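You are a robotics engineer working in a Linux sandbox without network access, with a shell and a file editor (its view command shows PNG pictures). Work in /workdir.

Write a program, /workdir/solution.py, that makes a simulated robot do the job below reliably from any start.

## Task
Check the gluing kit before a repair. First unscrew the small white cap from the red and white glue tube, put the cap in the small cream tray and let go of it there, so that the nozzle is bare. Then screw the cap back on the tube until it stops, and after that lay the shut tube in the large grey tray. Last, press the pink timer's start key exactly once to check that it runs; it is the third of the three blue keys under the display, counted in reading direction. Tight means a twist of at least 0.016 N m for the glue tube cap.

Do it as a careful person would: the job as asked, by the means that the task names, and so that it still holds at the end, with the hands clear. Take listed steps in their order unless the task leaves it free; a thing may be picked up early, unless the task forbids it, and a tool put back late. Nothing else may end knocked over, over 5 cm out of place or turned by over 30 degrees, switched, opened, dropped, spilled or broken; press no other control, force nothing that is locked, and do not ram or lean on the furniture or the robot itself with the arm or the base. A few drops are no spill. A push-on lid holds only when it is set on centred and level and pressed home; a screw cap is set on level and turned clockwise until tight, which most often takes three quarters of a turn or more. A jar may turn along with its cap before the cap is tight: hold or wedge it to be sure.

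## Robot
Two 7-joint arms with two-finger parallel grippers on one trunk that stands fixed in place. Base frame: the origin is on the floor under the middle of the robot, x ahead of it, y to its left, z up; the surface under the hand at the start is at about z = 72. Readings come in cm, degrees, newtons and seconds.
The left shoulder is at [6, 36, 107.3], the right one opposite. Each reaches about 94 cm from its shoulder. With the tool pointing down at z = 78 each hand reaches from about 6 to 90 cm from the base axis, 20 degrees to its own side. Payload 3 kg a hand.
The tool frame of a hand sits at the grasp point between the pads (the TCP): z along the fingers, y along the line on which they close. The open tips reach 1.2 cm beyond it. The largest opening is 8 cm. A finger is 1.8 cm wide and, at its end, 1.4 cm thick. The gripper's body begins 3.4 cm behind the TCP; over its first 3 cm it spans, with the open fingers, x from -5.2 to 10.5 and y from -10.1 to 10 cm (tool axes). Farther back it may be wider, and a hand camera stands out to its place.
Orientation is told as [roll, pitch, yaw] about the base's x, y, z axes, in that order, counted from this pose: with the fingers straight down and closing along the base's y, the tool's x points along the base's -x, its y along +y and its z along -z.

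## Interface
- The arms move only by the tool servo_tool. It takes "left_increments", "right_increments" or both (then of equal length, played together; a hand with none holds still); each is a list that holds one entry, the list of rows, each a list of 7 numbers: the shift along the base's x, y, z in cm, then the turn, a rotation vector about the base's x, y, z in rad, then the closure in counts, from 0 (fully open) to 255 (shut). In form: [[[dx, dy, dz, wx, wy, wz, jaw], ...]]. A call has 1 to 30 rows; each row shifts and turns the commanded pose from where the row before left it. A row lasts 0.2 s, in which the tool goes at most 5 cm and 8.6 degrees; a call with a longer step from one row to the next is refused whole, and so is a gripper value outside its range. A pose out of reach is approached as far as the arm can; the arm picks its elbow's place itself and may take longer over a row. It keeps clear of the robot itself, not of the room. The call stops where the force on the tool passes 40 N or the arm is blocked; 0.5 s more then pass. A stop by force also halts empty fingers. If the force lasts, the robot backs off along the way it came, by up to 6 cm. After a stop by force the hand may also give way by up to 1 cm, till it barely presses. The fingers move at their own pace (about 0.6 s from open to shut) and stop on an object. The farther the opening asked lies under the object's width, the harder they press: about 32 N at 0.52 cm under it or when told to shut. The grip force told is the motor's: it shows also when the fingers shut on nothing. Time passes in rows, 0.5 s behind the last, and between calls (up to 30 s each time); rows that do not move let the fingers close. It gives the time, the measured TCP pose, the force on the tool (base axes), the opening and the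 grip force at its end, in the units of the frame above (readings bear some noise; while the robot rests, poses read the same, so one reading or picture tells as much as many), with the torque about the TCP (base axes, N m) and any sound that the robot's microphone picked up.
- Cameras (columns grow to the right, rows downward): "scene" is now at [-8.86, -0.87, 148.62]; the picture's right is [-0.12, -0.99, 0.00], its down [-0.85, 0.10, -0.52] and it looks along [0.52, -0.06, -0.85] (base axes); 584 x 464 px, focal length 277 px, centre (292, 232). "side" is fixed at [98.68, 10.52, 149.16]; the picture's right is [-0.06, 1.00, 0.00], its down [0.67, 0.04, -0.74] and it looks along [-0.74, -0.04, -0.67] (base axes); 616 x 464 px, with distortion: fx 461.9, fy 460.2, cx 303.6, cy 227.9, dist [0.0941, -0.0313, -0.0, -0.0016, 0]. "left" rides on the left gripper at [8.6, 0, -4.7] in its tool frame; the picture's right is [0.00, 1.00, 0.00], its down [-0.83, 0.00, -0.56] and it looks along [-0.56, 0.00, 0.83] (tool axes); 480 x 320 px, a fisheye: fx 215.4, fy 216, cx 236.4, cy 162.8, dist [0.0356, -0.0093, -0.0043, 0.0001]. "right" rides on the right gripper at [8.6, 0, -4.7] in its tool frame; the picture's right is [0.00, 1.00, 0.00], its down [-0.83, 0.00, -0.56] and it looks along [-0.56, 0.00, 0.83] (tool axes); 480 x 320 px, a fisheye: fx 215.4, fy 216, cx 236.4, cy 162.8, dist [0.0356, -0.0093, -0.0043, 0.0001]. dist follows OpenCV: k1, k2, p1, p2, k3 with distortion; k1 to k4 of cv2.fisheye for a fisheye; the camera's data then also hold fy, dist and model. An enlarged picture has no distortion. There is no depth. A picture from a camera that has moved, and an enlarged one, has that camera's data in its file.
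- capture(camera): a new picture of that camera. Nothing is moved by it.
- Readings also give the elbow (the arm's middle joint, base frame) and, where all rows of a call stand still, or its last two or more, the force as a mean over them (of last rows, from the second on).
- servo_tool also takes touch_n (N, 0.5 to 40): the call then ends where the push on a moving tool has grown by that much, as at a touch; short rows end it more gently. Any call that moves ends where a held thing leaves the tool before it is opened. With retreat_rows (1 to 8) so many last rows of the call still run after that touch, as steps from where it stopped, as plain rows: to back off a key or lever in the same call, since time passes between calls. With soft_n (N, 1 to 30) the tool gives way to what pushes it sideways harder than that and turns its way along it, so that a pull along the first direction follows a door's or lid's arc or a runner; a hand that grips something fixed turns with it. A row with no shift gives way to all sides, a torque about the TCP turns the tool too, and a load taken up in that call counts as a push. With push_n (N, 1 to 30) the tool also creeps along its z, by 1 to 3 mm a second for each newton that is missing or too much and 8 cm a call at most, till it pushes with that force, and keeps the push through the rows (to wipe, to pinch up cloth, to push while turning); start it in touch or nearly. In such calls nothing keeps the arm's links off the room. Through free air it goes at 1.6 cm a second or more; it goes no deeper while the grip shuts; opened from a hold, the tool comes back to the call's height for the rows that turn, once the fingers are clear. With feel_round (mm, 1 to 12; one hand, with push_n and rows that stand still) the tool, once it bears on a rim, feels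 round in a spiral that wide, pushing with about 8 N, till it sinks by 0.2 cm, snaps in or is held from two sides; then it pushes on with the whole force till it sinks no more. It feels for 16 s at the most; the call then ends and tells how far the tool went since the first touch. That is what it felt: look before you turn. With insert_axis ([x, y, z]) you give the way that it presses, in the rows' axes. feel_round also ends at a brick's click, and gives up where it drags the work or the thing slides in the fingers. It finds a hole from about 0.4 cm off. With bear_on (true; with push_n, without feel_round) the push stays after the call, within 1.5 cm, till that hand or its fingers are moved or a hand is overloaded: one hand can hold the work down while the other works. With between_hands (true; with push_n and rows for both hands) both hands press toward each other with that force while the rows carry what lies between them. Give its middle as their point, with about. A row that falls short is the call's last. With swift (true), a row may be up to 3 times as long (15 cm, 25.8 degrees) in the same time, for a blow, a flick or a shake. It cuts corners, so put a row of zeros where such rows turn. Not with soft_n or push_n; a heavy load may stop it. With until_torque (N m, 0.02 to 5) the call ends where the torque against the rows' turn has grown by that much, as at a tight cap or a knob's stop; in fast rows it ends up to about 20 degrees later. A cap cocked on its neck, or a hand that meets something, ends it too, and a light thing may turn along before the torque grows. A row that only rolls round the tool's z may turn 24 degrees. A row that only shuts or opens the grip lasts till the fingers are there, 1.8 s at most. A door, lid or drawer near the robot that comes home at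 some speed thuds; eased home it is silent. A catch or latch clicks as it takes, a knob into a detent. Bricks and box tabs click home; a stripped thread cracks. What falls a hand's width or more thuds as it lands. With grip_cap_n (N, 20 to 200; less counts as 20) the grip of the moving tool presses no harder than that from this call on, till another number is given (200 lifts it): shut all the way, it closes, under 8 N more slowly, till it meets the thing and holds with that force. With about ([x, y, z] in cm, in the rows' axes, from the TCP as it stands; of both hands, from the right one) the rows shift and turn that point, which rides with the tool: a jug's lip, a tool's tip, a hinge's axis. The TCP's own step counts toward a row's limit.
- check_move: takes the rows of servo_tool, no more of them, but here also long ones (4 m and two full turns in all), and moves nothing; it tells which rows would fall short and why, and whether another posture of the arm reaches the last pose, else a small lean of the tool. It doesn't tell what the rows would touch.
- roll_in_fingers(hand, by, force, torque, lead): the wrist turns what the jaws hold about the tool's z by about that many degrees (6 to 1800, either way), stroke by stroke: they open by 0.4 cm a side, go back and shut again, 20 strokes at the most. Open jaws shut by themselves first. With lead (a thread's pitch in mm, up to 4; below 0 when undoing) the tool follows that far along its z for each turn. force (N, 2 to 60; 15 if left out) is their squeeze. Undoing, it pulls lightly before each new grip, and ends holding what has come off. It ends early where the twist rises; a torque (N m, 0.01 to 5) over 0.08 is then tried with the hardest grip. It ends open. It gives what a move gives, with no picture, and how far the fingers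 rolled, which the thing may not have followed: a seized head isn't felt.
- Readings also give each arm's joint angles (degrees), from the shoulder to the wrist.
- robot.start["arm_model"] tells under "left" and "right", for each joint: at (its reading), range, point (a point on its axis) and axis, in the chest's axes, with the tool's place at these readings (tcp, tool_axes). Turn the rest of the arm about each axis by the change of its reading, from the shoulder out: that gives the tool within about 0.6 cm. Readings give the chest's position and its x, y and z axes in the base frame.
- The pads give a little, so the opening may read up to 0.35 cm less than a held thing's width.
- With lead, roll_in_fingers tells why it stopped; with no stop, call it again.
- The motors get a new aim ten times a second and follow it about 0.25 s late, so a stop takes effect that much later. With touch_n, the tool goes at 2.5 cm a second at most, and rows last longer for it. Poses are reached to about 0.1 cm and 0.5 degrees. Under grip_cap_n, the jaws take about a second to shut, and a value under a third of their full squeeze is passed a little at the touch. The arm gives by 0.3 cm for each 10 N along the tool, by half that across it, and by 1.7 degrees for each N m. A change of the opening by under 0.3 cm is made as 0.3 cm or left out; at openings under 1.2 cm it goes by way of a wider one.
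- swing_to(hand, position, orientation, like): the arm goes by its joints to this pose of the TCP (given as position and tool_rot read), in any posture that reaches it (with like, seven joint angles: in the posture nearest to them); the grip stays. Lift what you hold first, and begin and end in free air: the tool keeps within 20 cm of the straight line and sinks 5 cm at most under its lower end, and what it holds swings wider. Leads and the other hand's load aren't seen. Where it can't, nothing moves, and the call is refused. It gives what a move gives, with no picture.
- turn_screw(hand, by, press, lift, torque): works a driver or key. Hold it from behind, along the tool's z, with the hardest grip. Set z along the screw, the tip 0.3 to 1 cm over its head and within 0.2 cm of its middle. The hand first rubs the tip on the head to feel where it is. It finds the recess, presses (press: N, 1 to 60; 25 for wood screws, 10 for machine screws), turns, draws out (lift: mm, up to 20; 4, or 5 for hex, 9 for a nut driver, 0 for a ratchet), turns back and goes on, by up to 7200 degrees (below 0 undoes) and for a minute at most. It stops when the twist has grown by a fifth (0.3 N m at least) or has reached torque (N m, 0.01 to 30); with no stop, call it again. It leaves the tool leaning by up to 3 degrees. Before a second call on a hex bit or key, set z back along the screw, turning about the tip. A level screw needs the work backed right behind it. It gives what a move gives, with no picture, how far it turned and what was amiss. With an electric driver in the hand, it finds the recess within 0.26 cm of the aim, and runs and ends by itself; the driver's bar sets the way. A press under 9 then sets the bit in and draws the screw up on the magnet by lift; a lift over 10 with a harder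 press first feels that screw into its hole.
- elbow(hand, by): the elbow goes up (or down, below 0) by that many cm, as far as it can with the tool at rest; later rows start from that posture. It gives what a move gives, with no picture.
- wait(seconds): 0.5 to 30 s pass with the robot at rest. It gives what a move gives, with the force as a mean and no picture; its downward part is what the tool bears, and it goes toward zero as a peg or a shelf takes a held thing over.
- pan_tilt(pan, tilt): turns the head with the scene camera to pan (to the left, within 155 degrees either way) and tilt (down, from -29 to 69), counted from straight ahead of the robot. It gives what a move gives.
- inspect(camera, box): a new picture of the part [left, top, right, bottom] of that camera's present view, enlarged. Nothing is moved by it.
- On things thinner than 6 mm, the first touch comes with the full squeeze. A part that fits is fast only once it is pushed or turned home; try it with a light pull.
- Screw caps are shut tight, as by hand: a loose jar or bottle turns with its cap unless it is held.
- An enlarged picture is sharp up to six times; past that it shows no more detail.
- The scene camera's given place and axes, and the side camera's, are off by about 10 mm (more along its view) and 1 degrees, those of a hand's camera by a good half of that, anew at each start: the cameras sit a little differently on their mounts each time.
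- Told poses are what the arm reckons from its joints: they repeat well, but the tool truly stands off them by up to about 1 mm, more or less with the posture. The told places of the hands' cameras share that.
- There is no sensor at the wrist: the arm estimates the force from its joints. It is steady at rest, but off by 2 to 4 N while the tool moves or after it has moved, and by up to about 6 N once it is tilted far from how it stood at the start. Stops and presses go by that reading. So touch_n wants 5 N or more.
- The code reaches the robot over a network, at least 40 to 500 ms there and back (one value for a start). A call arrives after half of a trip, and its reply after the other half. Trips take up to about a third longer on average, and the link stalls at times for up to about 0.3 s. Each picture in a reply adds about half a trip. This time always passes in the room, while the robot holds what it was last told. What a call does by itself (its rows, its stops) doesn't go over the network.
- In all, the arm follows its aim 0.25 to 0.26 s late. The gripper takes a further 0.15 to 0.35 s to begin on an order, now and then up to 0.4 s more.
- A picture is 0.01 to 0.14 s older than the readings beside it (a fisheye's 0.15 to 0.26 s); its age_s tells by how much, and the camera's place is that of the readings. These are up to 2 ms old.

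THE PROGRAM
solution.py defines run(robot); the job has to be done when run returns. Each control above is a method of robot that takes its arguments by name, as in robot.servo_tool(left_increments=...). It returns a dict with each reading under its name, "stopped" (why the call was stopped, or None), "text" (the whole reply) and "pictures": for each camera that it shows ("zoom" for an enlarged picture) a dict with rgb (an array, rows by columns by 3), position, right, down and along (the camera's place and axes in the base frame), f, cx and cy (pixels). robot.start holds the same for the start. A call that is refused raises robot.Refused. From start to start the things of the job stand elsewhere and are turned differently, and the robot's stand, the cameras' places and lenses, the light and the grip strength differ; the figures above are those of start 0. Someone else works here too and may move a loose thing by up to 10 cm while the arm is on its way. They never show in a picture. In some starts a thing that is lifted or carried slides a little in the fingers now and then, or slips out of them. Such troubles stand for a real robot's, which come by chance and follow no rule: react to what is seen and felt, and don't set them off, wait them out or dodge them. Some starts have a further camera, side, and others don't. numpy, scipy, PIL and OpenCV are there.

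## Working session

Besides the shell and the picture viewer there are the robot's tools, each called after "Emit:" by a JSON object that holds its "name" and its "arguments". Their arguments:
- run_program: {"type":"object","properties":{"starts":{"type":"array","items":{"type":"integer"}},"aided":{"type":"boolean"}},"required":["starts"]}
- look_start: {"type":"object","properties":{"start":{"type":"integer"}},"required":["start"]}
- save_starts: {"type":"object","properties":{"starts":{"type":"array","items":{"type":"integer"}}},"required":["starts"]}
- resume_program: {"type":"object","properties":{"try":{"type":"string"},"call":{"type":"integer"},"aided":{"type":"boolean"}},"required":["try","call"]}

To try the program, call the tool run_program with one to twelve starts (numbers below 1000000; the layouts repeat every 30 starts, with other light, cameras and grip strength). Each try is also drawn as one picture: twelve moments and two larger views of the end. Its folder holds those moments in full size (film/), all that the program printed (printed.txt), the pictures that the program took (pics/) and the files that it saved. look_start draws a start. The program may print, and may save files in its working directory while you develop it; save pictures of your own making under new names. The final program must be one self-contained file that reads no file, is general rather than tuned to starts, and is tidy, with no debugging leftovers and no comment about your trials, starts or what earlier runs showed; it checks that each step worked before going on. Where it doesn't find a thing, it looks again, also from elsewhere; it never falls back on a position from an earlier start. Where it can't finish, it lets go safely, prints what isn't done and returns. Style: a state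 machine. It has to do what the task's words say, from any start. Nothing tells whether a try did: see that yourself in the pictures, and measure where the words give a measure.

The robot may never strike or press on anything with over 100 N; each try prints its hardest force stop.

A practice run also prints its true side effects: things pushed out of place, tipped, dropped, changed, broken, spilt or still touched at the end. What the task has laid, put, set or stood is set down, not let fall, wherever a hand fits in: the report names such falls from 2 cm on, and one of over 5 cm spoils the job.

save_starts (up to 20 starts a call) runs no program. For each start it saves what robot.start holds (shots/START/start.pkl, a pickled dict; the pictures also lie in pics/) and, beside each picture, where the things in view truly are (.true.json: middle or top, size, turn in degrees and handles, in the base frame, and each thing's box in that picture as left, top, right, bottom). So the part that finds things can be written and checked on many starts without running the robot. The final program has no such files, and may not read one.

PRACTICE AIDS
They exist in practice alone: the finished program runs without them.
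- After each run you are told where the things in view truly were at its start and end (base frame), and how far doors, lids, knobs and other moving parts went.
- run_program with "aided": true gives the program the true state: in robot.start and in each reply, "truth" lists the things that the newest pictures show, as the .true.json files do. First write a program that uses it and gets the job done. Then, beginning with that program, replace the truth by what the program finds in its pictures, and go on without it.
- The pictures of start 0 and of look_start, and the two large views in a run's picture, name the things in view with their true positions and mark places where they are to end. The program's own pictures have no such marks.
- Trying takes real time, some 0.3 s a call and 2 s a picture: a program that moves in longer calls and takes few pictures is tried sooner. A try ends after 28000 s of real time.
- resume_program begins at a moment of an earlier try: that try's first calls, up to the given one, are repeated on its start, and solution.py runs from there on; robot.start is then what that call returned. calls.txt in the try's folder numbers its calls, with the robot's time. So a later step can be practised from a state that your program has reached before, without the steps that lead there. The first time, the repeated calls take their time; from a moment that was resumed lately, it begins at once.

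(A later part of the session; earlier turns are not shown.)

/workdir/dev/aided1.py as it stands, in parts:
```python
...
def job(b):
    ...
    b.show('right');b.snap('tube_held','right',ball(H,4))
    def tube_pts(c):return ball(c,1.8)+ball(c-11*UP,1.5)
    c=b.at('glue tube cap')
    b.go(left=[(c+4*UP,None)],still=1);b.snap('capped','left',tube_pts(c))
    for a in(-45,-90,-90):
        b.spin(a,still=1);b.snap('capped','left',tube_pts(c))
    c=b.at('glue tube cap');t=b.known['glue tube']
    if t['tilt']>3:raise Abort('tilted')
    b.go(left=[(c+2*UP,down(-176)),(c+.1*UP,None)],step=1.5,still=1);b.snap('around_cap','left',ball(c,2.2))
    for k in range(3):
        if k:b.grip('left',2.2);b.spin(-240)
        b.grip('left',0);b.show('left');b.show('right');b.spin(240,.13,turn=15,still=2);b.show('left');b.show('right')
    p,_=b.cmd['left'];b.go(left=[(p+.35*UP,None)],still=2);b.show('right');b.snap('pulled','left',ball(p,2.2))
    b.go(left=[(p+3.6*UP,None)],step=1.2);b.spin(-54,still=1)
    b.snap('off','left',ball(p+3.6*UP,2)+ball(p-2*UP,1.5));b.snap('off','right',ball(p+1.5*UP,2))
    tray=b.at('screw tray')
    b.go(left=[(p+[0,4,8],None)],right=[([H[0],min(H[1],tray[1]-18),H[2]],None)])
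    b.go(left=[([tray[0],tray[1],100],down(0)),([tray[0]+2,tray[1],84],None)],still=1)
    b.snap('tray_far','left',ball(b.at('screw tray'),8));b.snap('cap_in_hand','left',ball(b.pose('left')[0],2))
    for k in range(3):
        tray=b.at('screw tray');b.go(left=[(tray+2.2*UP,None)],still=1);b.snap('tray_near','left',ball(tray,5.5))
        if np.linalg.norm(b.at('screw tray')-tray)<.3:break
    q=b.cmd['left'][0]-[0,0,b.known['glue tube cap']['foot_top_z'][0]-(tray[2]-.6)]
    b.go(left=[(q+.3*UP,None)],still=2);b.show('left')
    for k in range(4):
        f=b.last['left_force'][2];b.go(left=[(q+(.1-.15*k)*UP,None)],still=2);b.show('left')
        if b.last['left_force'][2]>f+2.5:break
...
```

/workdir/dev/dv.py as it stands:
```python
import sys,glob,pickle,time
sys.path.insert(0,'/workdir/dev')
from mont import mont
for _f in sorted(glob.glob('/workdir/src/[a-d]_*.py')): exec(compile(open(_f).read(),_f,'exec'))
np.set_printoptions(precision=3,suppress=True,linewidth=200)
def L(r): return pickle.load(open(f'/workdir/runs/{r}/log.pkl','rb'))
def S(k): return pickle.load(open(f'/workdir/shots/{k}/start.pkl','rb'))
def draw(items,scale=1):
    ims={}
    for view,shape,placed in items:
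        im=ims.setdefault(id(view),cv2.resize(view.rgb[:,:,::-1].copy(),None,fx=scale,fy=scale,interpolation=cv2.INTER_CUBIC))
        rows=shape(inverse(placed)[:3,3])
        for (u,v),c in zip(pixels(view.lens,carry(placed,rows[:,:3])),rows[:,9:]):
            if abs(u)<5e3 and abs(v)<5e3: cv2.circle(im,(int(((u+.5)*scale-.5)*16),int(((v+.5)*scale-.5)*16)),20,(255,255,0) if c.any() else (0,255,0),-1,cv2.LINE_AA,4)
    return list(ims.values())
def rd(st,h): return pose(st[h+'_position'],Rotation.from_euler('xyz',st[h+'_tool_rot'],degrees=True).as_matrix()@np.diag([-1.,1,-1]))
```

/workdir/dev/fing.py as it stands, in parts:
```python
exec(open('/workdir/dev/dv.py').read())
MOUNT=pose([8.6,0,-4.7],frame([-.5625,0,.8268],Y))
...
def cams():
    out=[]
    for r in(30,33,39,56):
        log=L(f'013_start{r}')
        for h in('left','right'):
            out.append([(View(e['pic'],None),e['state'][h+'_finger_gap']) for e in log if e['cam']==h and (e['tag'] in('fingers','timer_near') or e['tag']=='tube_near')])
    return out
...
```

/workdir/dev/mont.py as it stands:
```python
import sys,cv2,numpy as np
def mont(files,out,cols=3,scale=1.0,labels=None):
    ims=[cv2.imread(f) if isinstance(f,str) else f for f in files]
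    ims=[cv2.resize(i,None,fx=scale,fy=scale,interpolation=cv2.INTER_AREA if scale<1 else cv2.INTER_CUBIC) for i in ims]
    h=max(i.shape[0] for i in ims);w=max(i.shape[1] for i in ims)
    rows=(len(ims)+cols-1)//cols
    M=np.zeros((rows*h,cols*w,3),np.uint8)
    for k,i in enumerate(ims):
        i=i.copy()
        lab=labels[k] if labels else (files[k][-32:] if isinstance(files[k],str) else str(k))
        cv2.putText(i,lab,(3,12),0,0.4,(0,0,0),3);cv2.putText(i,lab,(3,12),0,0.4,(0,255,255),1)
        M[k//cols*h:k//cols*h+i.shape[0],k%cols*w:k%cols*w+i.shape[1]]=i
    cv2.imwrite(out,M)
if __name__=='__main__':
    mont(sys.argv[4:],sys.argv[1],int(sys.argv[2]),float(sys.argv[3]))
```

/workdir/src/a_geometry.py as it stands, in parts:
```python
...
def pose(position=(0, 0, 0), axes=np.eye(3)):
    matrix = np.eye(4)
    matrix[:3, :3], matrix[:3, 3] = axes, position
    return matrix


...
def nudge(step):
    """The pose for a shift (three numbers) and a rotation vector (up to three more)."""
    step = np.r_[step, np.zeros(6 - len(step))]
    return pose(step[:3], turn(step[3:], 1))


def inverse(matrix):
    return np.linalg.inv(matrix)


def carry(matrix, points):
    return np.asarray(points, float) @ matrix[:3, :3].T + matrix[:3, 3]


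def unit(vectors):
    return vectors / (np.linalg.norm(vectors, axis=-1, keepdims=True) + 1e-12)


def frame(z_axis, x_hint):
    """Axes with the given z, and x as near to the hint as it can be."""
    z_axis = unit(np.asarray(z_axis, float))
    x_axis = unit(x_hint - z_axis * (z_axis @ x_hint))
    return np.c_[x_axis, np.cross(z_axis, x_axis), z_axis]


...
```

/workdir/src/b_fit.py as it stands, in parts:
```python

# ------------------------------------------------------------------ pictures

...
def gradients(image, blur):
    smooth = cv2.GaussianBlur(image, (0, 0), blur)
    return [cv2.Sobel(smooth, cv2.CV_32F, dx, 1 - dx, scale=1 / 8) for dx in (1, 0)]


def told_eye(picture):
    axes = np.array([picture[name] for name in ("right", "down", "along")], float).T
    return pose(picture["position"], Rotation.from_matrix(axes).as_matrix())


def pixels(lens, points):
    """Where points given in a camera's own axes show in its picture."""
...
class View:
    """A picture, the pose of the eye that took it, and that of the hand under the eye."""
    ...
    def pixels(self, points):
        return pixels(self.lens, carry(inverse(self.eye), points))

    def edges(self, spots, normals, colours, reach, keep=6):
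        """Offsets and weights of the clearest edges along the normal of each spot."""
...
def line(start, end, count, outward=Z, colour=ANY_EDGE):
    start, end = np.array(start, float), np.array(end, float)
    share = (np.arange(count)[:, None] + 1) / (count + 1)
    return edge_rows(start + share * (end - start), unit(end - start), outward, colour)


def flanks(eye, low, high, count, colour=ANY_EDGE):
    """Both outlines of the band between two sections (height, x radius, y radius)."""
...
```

View /workdir/v/m1.png

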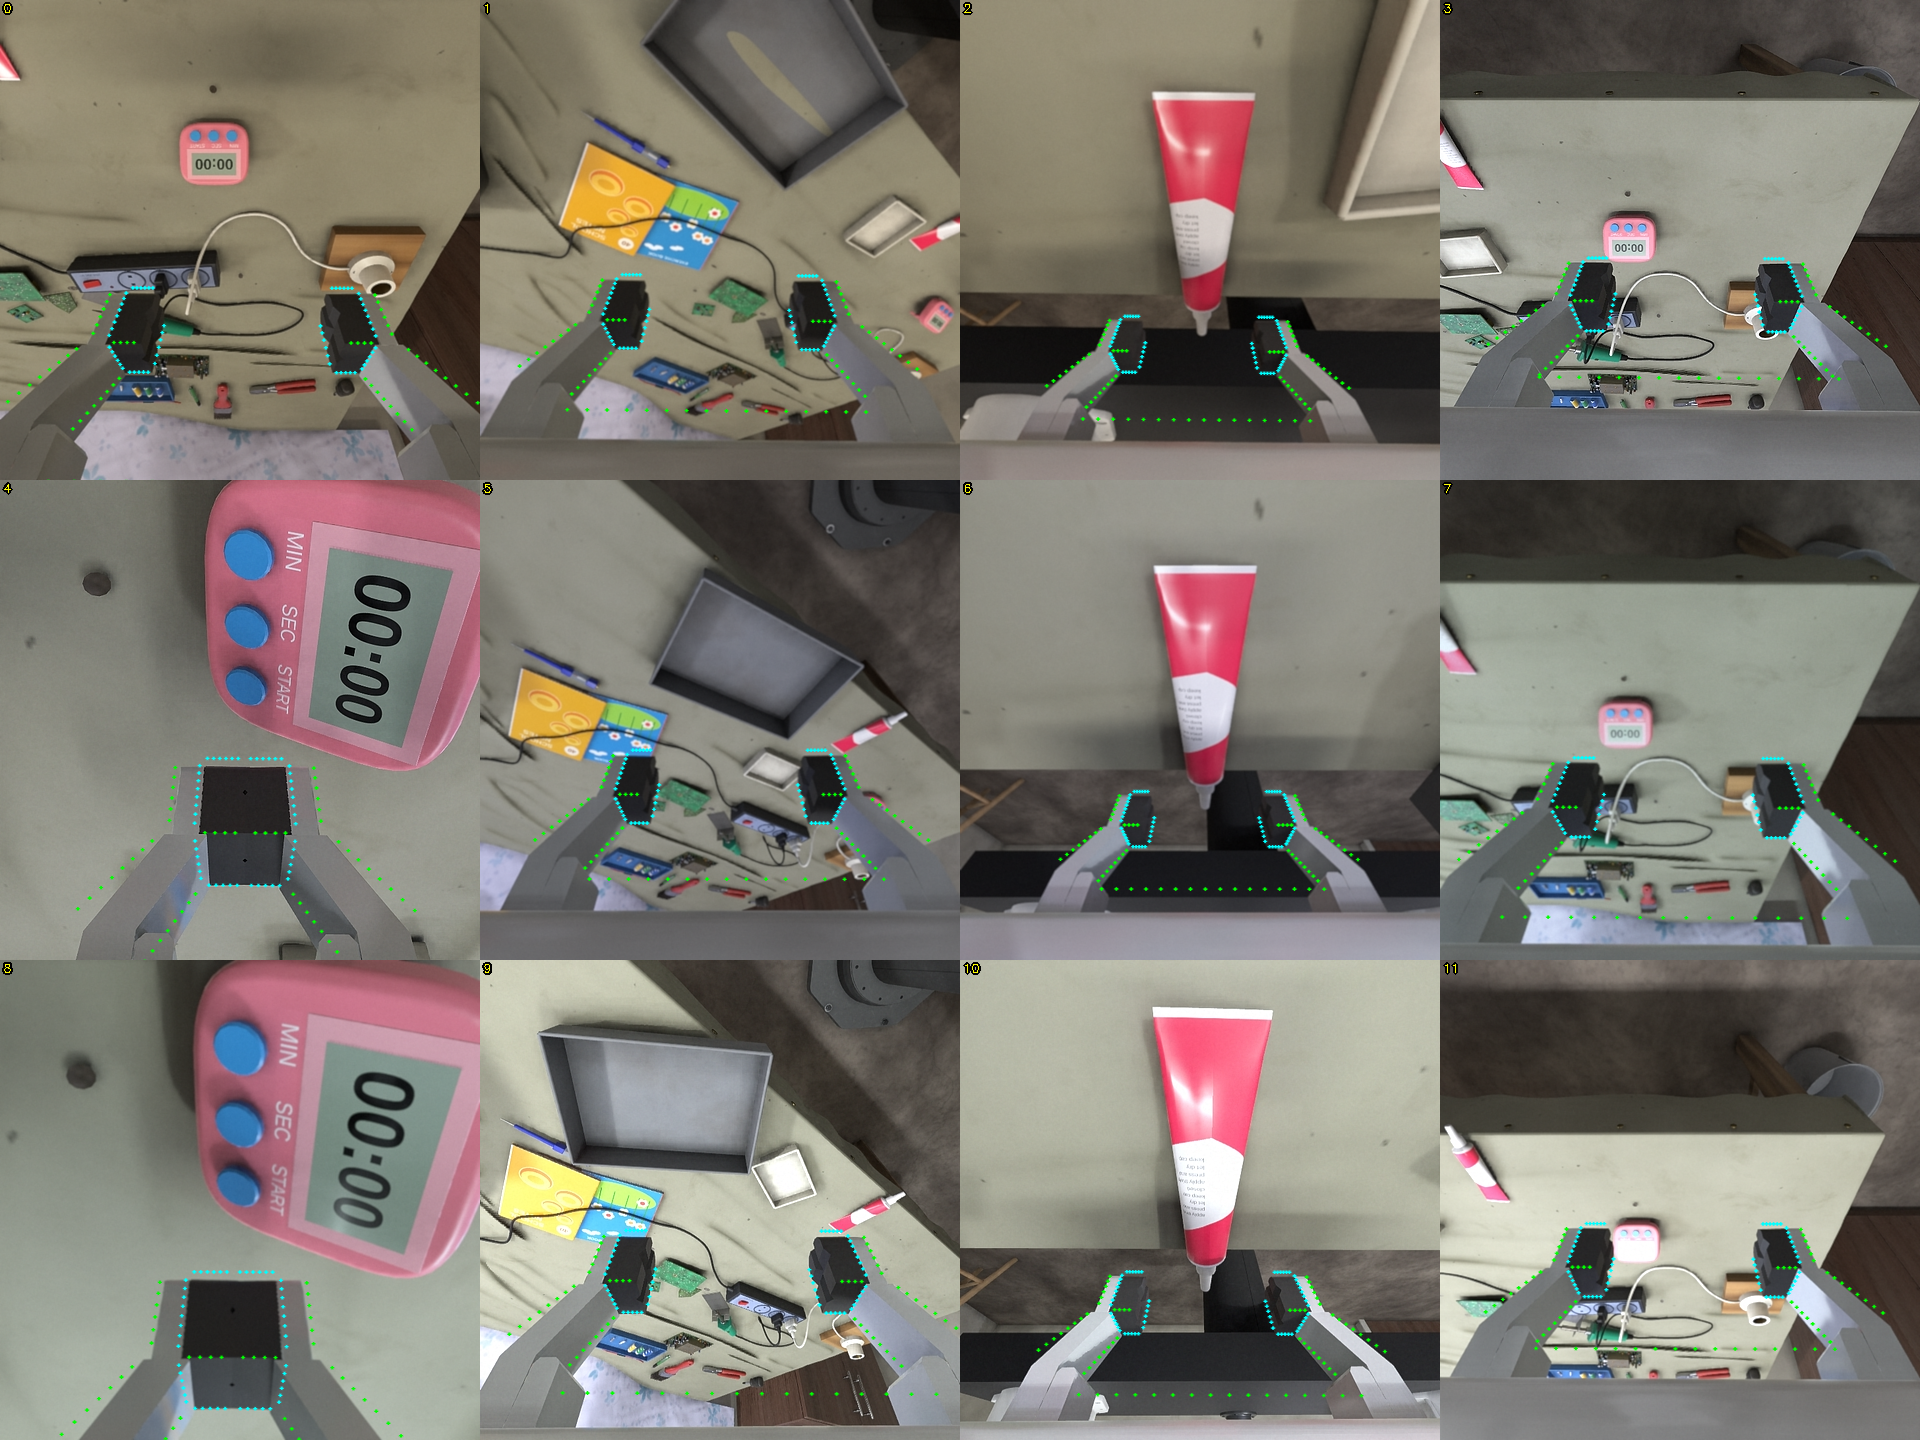

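```bash
cd /workdir; cat > dev/fing2.py <<'E'
exec(open('/workdir/dev/dv.py').read())
MOUNT=pose([8.6,0,-4.7],frame([-.5625,0,.8268],Y))
P=dict(xf=.9,xr=-.9,zt=1.2,y0=0,yb1=.88,yb2=.88,yc1=1.36,yc2=1.34,zl=-.35,yi=.8,xb=3.0,zb=-3.9,yo0=1.42,yo=2.55,yn0=.82,yn=1.9)
def fingers(gap,P,full=True):
    rows=[]
    g=gap/2;q=type('o',(),P)
    for s in(-1,1):
        m=np.array([1,s,1]);ln=lambda a,b,n,o=Z,c=ANY_EDGE:rows.append(line((np.add(a,[0,g,0]))*m,np.add(b,[0,g,0])*m,n,np.array(o)*m,c))
        ln((q.xf,0,q.zt),(q.xf,.9,q.zt),6,Z,DARK)
        ln((q.xf,q.yb1,q.zt),(q.xf,q.yb2,q.zl),8,Y,DARK)
        ln((q.xf,q.yc1,q.zt),(q.xf,q.yc2,q.zl),6)
        ln((q.xf,0,q.zl),(q.xf,.9,q.zl),4)
        ln((q.xr,0,q.zl),(q.xr,.85,q.zl),5,-Z,DARK)
        ln((q.xf,q.yb2,q.zl),(q.xr,q.yi,q.zl),6,Y,DARK)
        ln((q.xr,q.y0,q.zl),(q.xr,q.y0,q.zt),6,-Y,DARK)
        if full:
            ln((q.xf,q.yo0,q.zl),(q.xf,q.yo,-2),8)
            ln((q.xr,q.yn0,q.zl),(q.xr,q.yn,-2),8)
    if full>1: rows.append(line((q.xb,-2,q.zb),(q.xb,2,q.zb),16))
    return np.vstack(rows)
C=[]
for r in(30,33,39,56):
    log=L(f'013_start{r}')
    for h in('left','right'):
        C.append([(View(e['pic'],None),e['state'][h+'_finger_gap']) for e in log if e['cam']==h and e['tag'] in('fingers','tube_near','cap_in_hand','around_cap')])
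for k in range(30):
    s=S(k)
    for h in('left','right'):C.append([(View(s['pictures'][h],None),8.)])
SP=np.array([.33,.33,.33,.45,.45,.45])
def scene_of(c,P,full,base=np.zeros(6)):
    return lambda v:[(vw,(lambda eye,r=fingers(g,P,full):r),inverse(MOUNT@nudge(base+v))) for vw,g in c]
V=np.array([fit(scene_of(c,P,1),SP)[0] for c in C]);print(V.mean(0),V.std(0))
keys=list(P)
# body edge start value: scan
best=[]
for xb in np.arange(2.,5.5,.25):
  for zb in np.arange(-4.6,-3.2,.03):
    sc=0
    for c,v in zip(C[:8],V):
        vw=c[0][0];uv=pixels(vw.lens,carry(inverse(MOUNT@nudge(v)),[[xb,y,zb] for y in np.linspace(-1,1,9)])).astype(int)
        if (uv>0).all() and (uv<479).all(): sc+=np.minimum(abs(vw.gradients[1][uv[:,1],uv[:,0],0]),.05).sum()
    best.append((sc,xb,zb))
best.sort(reverse=True);print(np.array(best[:5]));P['xb'],P['zb']=best[0][1:]
for it in range(14):
    w=[5,5,4,4,3,3,2,2,1.5,1.5,1.2,1.2,1,1][it]
    n=len(keys);H=np.zeros((n+6*len(C),)*2);b=np.zeros(len(H));tot=[]
    for i,(c,v) in enumerate(zip(C,V)):
        for vw,g in c:
            def sp(P,v):return pixels(vw.lens,carry(inverse(MOUNT@nudge(v)),fingers(g,P,2)[:,:3]))
            rows=fingers(g,P,2);T=inverse(MOUNT@nudge(v));s0=sp(P,v)
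            nm=unit(pixels(vw.lens,carry(T,rows[:,:3]+.01*rows[:,3:6]))-s0)@[[0,1],[-1,0]]
            nm*=np.where((nm*(pixels(vw.lens,carry(T,rows[:,:3]+.01*rows[:,6:9]))-s0)).sum(1)<0,-1,1)[:,None]
            J=np.array([((sp({**P,k:P[k]+.01},v)-s0)*nm).sum(1)/.01 for k in keys]+[((sp(P,v+.01*d)-s0)*nm).sum(1)/.01 for d in np.eye(6)]).T
            o,wt=vw.edges(s0,nm,rows[:,9:],15);m=wt*np.exp(-.5*(o/w)**2);tr=m.max(1)*((s0>3)&(s0<np.subtract(vw.rgb.shape[1::-1],4))).all(1);ms=(m*o).sum(1)/(m.sum(1)+1e-9)
            ix=np.r_[:n,n+6*i:n+6*i+6];H[np.ix_(ix,ix)]+=(J.T*tr)@J/2;b[ix]+=(tr*ms)@J/2;tot.append(tr)
        ix=np.r_[n+6*i:n+6*i+6];H[ix,ix]+=1/SP**2;b[ix]-=v/SP**2
    H[range(n),range(n)]+=1/.3**2
    d=np.linalg.solve(H,b)
    for j,k in enumerate(keys):P[k]+=d[j]
    V+=d[n:].reshape(-1,6)
print({k:round(float(v),3) for k,v in P.items()});print(np.sqrt(np.diag(np.linalg.inv(H)))[:n+12]);print(V.mean(0),V.std(0));print(V[:8]);print(np.mean(tot,0).round(1))
pickle.dump((P,V),open('dev/fing.pkl','wb'))
ims=[]
for c,v in list(zip(C,V))[:4]:ims+=draw(scene_of(c,P,2)(v))[:2]
mont(ims[:8],'v/m1.png',4,1)
E
time python3 dev/fing2.py
```

```text
[-0.004 -0.04   0.072  0.064 -0.011 -0.016] [0.273 0.29  0.603 0.196 0.167 0.248]
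[[ 2.016  4.75  -3.34 ]
 [ 1.996  4.5   -3.28 ]
 [ 1.995  4.5   -3.25 ]
 [ 1.953  5.    -3.31 ]
 [ 1.891  4.75  -3.31 ]]
{'xf': 0.834, 'xr': -0.974, 'zt': 1.062, 'y0': 0.059, 'yb1': 0.935, 'yb2': 0.931, 'yc1': 1.417, 'yc2': 1.434, 'zl': -0.414, 'yi': 0.818, 'xb': 5.025, 'zb': -3.509, 'yo0': 1.538, 'yo': 2.586, 'yn0': 0.771, 'yn': 1.618}
[0.04  0.04  0.04  0.004 0.005 0.004 0.006 0.006 0.04  0.006 0.067 0.044 0.007 0.027 0.005 0.022 0.041 0.044 0.041 0.148 0.218 0.114 0.073 0.041 0.04  0.096 0.328 0.177]
[-0.017  0.     0.     0.001 -0.044 -0.076] [0.279 0.303 0.647 0.58  0.195 0.315]
[[-0.071 -0.184  0.603 -0.113  0.115 -0.12 ]
 [ 0.089 -0.018 -0.597  0.665 -0.216 -0.367]
 [-0.124  0.3   -0.47  -1.209 -0.316 -0.238]
 [-0.274  0.171 -0.718  0.93  -0.062  0.006]
 [ 0.112 -0.123  0.215 -0.951 -0.119 -0.235]
 [-0.424  0.292  0.432 -0.174  0.098 -0.075]
 [-0.057  0.113 -0.449 -1.219 -0.19  -0.118]
 [ 0.265 -0.288 -0.371  0.231  0.266  0.271]]
[0.8 0.8 0.8 0.8 0.8 0.8 0.9 0.9 0.9 0.9 0.9 0.9 0.9 0.9 0.7 0.7 0.8 0.7 0.7 0.7 0.6 0.6 0.2 0.1 0.6 0.7 0.7 0.7 0.7 0.6 0.7 0.8 0.8 0.8 0.7 0.7 0.7 0.7 0.2 0.5 0.7 0.7 0.8 0.8 0.7 0.7 0.7 0.7 0.7
 0.7 0.8 0.8 0.9 0.9 0.9 0.9 0.8 0.8 0.8 0.8 0.8 0.8 0.8 0.9 0.9 0.9 0.9 0.9 0.9 0.9 0.9 0.7 0.7 0.6 0.6 0.6 0.6 0.7 0.7 0.4 0.2 0.6 0.6 0.6 0.6 0.6 0.6 0.7 0.8 0.8 0.8 0.8 0.5 0.5 0.4 0.1 0.4 0.5
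 0.7 0.7 0.7 0.7 0.6 0.7 0.6 0.6 0.6 0.7 0.7 0.7 0.7 0.7 0.7 0.6 0.1 0.2 0.2 0.3 0.3 0.3 0.2 0.2 0.3 0.3 0.3 0.2 0.2 0.2 0.1 0.1]
real	0m24.293s
user	0m24.136s
sys	0m0.440s
```

View /workdir/v/m1.png

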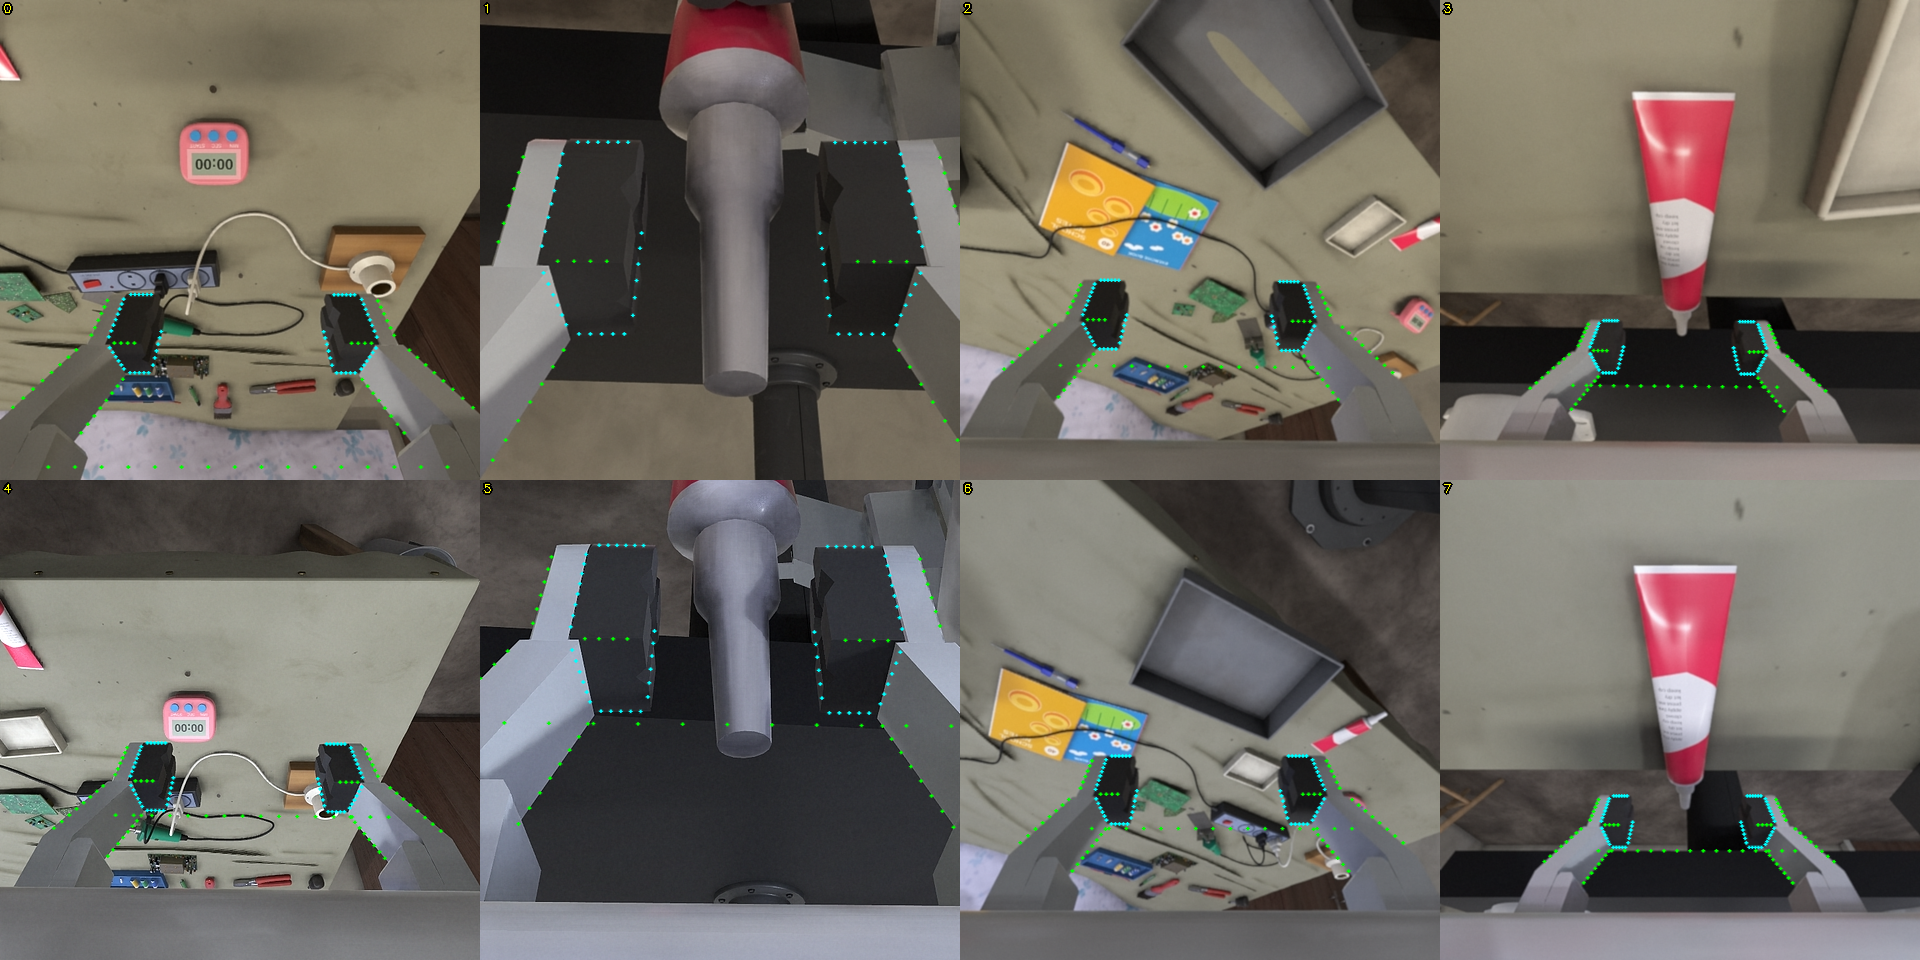

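```bash
cd /workdir; python3 - <<'E'
import re
s=open('dev/fing2.py').read()
s=s.replace("np.arange(2.,5.5,.25)","np.arange(0.5,5.5,.25)").replace("np.arange(-4.6,-3.2,.03)","np.arange(-7.5,-3.2,.03)")
s=s.replace("P=dict(xf=.9,xr=-.9,zt=1.2,y0=0,yb1=.88,yb2=.88,yc1=1.36,yc2=1.34,zl=-.35,yi=.8,xb=3.0,zb=-3.9,yo0=1.42,yo=2.55,yn0=.82,yn=1.9)",
"P={'xf': 0.834, 'xr': -0.974, 'zt': 1.062, 'y0': 0.059, 'yb1': 0.935, 'yb2': 0.931, 'yc1': 1.417, 'yc2': 1.434, 'zl': -0.414, 'yi': 0.818, 'xb': 5.025, 'zb': -3.509, 'yo0': 1.538, 'yo': 2.586, 'yn0': 0.771, 'yn': 1.618}")
s=s.replace("SP=np.array([.33,.33,.33,.45,.45,.45])","SP=np.array([.3,.3,.6,.4,.4,.4])")
s=s.replace("best=[]\n","""best=[]
for c,v,row in zip(C[1:8],V[1:8],[440,408,430,465,None,417,None]):
    vw=c[0][0];g=abs(vw.gradients[1][:,200:280,0].mean(1));
    r=395+np.argmax(g[395:]) if row is None else row-6+np.argmax(g[row-6:row+7])
    E=MOUNT@nudge(v);d=E[:3,:3]@[0,(r-vw.lens['cy'])/vw.lens['f'],1];print(r,[round(float((E[:3,3]+d*(x-E[0,3])/d[0])[2]),2) for x in(1,2,3,4,5)])
""")
open('dev/fing2.py','w').write(s)
E
python3 dev/fing2.py
```

```text
[-0.022 -0.009  0.033 -0.023 -0.045 -0.072] [0.28  0.279 0.69  0.122 0.166 0.276]
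441 [-3.27, -3.5, -3.73, -3.95, -4.18]
405 [-3.11, -3.41, -3.71, -4.01, -4.3]
431 [-3.26, -3.51, -3.75, -4.0, -4.24]
465 [-3.25, -3.42, -3.6, -3.77, -3.95]
445 [-2.97, -3.19, -3.4, -3.61, -3.82]
419 [-3.21, -3.47, -3.74, -4.0, -4.27]
399 [-2.21, -2.53, -2.85, -3.18, -3.5]
[[ 2.859  1.5   -3.36 ]
 [ 2.604  1.25  -3.3  ]
 [ 2.441  1.75  -3.42 ]
 [ 2.435  1.    -3.24 ]
 [ 2.233  1.    -3.27 ]]
{'xf': 0.829, 'xr': -0.945, 'zt': 1.05, 'y0': 0.051, 'yb1': 0.952, 'yb2': 0.943, 'yc1': 1.437, 'yc2': 1.45, 'zl': -0.448, 'yi': 0.812, 'xb': 1.369, 'zb': -3.358, 'yo0': 1.554, 'yo': 2.601, 'yn0': 0.771, 'yn': 1.596}
[0.048 0.049 0.059 0.004 0.005 0.004 0.006 0.006 0.059 0.006 0.082 0.061 0.007 0.04  0.005 0.032 0.039 0.048 0.07  0.231 0.21  0.112 0.062 0.046 0.068 0.194 0.273 0.16 ]
[-0.017 -0.    -0.    -0.006 -0.044 -0.078] [0.288 0.286 0.706 0.133 0.201 0.304]
[[-0.07  -0.182  0.545 -0.06   0.101 -0.125]
 [ 0.071 -0.086 -0.595  0.235 -0.102 -0.361]
 [-0.115  0.492 -0.644  0.061 -0.382 -0.247]
 [-0.291 -0.013 -0.644 -0.237  0.026 -0.024]
 [ 0.104  0.035  0.056  0.193 -0.059 -0.239]
 [-0.471  0.278  0.404 -0.287  0.356 -0.144]
 [-0.034  0.304 -0.621  0.046 -0.315 -0.073]
 [ 0.246 -0.329 -0.387 -0.022  0.362  0.244]]
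[0.9 0.8 0.8 0.9 0.9 0.9 0.9 0.9 0.9 0.9 0.9 0.9 0.9 0.9 0.8 0.8 0.8 0.7 0.7 0.7 0.7 0.7 0.3 0.1 0.6 0.8 0.8 0.8 0.8 0.6 0.7 0.8 0.8 0.8 0.7 0.8 0.8 0.7 0.1 0.6 0.8 0.8 0.8 0.8 0.8 0.8 0.8 0.7 0.7
 0.8 0.9 0.8 0.9 0.9 0.9 0.9 0.8 0.9 0.9 0.9 0.9 0.8 0.8 0.9 0.9 1.  1.  0.9 0.9 0.9 0.9 0.7 0.8 0.6 0.6 0.7 0.6 0.8 0.8 0.6 0.2 0.6 0.6 0.6 0.6 0.6 0.6 0.7 0.8 0.9 0.9 0.8 0.6 0.5 0.4 0.1 0.5 0.6
 0.7 0.6 0.6 0.7 0.6 0.7 0.6 0.6 0.6 0.7 0.7 0.7 0.7 0.7 0.7 0.6 0.3 0.2 0.2 0.2 0.2 0.2 0.2 0.2 0.2 0.2 0.3 0.2 0.3 0.2 0.3 0.3]
```

```bash
cd /workdir; cat > src/c_shapes.py <<'E'

MOUNT = pose((8.6, 0, -4.7), frame((-0.5625, 0, 0.8268), Y))    # a hand's camera in its tool frame
MOUNT_SPREAD = (0.3, 0.3, 0.7, 0.35, 0.35, 0.35)


def fingers_shape(gap):
    """The black pads and grey shanks of a hand, in its tool frame."""
    finger = np.vstack([
        line((0.89, 0.05, 1.0), (0.89, 0.95, 1.0), 6, Z, DARK),
        line((0.89, 0.95, 1.0), (0.89, 0.95, -0.5), 8, Y, DARK),
        line((0.89, 1.44, 1.0), (0.89, 1.45, -0.5), 6),
        line((0.89, 0.05, -0.5), (0.89, 0.95, -0.5), 4),
        line((-0.89, 0.05, -0.5), (-0.89, 0.81, -0.5), 5, -Z, DARK),
        line((0.89, 0.95, -0.5), (-0.89, 0.81, -0.5), 6, Y, DARK),
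        line((-0.89, 0.05, -0.5), (-0.89, 0.05, 1.0), 6, -Y, DARK),
        line((0.89, 1.55, -0.5), (0.89, 2.6, -2.05), 8),
        line((-0.89, 0.77, -0.5), (-0.89, 1.6, -2.05), 8)])
    finger[:, 1] += gap / 2
    both = np.vstack([finger, finger * [1, -1, 1, 1, -1, 1, 1, -1, 1, 1, 1, 1]])
    return lambda eye: both

E
cat >> dev/dv.py <<'E'
def tr(e,n):
    for t in e['truth'] or []:
        if t['name']==n and 'centre' in t:return t
class Run:
    def __init__(s,r):
        s.name=r;s.log=L(r);s.m={}
        for h in('left','right'):
            c=[(View(e['pic'],None),e['state'][h+'_finger_gap']) for e in s.log if e['cam']==h and e['tag'] in('fingers','around_cap')]
            v,sh=fit(lambda v:[(w,fingers_shape(g),inverse(MOUNT@nudge(v))) for w,g in c],MOUNT_SPREAD);s.m[h]=nudge(v)
    def view(s,i):
        e=s.log[i];E=told_eye(e['pic'])
        if e['cam'] in s.m:return View(e['pic'],E@s.m[e['cam']],E@inverse(MOUNT))
        return View(e['pic'],E)
    def idx(s,*tags,cam=None):return [i for i,e in enumerate(s.log) if e['tag'] in tags and cam in(None,e['cam'])]
E
cat > dev/tub.py <<'E'
exec(open('/workdir/dev/dv.py').read())
P=dict(zt=-11.7,zw=-11.35,at=1.9,bt=.1,zr=-1.15,r=1.2,zs=-.95,zc=-.7,rn=.45,nb=.2,nt=.075,nl=1.8,zcap=-.8,c0=.65,c1=1.1,c2=.45,c3=1.35,c4=.34,c5=3.15,bore=.5,am=1.55,bm=.7)
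def body(q,eye,rng=(-11.3,-1.3)):
    zm=-6.3
    return np.vstack([flanks(eye,(q.zw,q.at,q.bt),(zm-1.7,q.am+(q.at-q.am)*1.7/(zm-q.zw),q.bm+(q.bt-q.bm)*1.7/(zm-q.zw)),10,RED),flanks(eye,(zm,q.am,q.bm),(q.zr,q.r,q.r),12),
      line((0,-q.at,q.zw),(0,q.at,q.zw),8,-Z,RED),arc(eye,q.zr,q.r,18,(-75,75),Z,RED)])
def shoulder(q,eye):
    return np.vstack([arc(eye,q.zs,q.r,28)])
def neck(q,eye):
    return np.vstack([arc(eye,q.zc,q.rn,8,(-80,80)),flanks(eye,(q.zc,q.rn,q.rn),(0,q.rn,q.rn),3),arc(eye,0,q.rn,10,(100,260)),flanks(eye,(.4,*[q.nb+(q.nt-q.nb)*.4/q.nl]*2),(q.nl,q.nt,q.nt),8)])
def cap(q,eye,z=0):
    r=[flanks(eye,(0,q.c0,q.c0),(q.c1,q.c0,q.c0),6),flanks(eye,(q.c3+.3,*[q.c2+(q.c4-q.c2)*.3/(q.c5-q.c3)]*2),(q.c5,q.c4,q.c4),8),arc(eye,q.c5,q.c4,12),arc(eye,0,q.c0,10,(-85,85))]
    r=np.vstack(r);r[:,2]+=z;return r
def ring(q,eye):return np.vstack([arc(eye,0,q.c0,20),arc(eye,0,q.bore,20,colour=DARK)])
Q=lambda P:type('o',(),P)
IN_A=pose([-3.0,0,.5],np.c_[Z,Y,-X])
if __name__=='__main__':
  q=Q(P);ims=[]
  for r in(33,39):
    R=Run(f'013_start{r}');A=R.view(8)
    sa=lambda v:[(A,lambda e:body(q,e),inverse(A.eye)@A.tool@IN_A@nudge(v))]
    v,sh=fit(sa,[.3,.1,.4,1,3,4]);print(v,sh);ims+=draw(sa(v));T=A.tool@IN_A@nudge(v)
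    B=[R.view(i) for i in R.idx('capped')]
    sb=lambda v:[(w,lambda e:np.vstack([body(q,e),shoulder(q,e),cap(q,e,q.zcap)]),inverse(w.eye)@T@nudge(v)) for w in B]
    v,sh=fit(sb,[.2,.2,.2,2,2,4]);print(v,sh,carry(T@nudge(v),[[0,0,q.zcap+1.6],[0,0,-5.3]]),tr(R.log[9],'glue tube cap')['centre'],tr(R.log[9],'glue tube')['centre']);ims+=draw(sb(v))[1:3];T=T@nudge(v)
    B=[R.view(i) for i in R.idx('nozzle','off','over_neck',cam='left')]
    sb=lambda v:[(w,lambda e:np.vstack([body(q,e),shoulder(q,e),neck(q,e)]),inverse(w.eye)@T@nudge(v)) for w in B]
    v,sh=fit(sb,[.2,.2,.2,2,2,4]);print(v,sh);d=draw(sb(v));ims+=[d[0],d[3],d[4]]
  mont(ims,'v/m1.png',4,1)
E
python3 dev/tub.py
```

```text
[ 0.084 -0.051 -0.191 -0.122 -0.043 -0.133] [0.273]
[-0.159  0.188 -0.008  0.015 -2.09  -2.087] [0.23  0.294 0.357 0.324] [[54.519  8.281 92.702]
 [54.512  8.526 86.607]] [54.7, 8.3, 92.8] [54.7, 8.6, 86.7]
[ 0.114 -0.051 -0.168 -1.187 -0.833 -1.939] [0.402 0.391 0.435 0.362 0.175]
[ 0.171 -0.053 -0.01  -0.105 -0.199 -0.008] [0.246]
[-0.054  0.146 -0.106  0.336 -1.111 -4.337] [0.247 0.237 0.46  0.26 ] [[54.653  8.442 92.776]
 [54.579  8.599 86.678]] [54.7, 8.5, 92.9] [54.7, 8.5, 86.8]
[-0.02   0.052 -0.077 -0.422 -0.478 -1.093] [0.333 0.35  0.488 0.313 0.224]
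```

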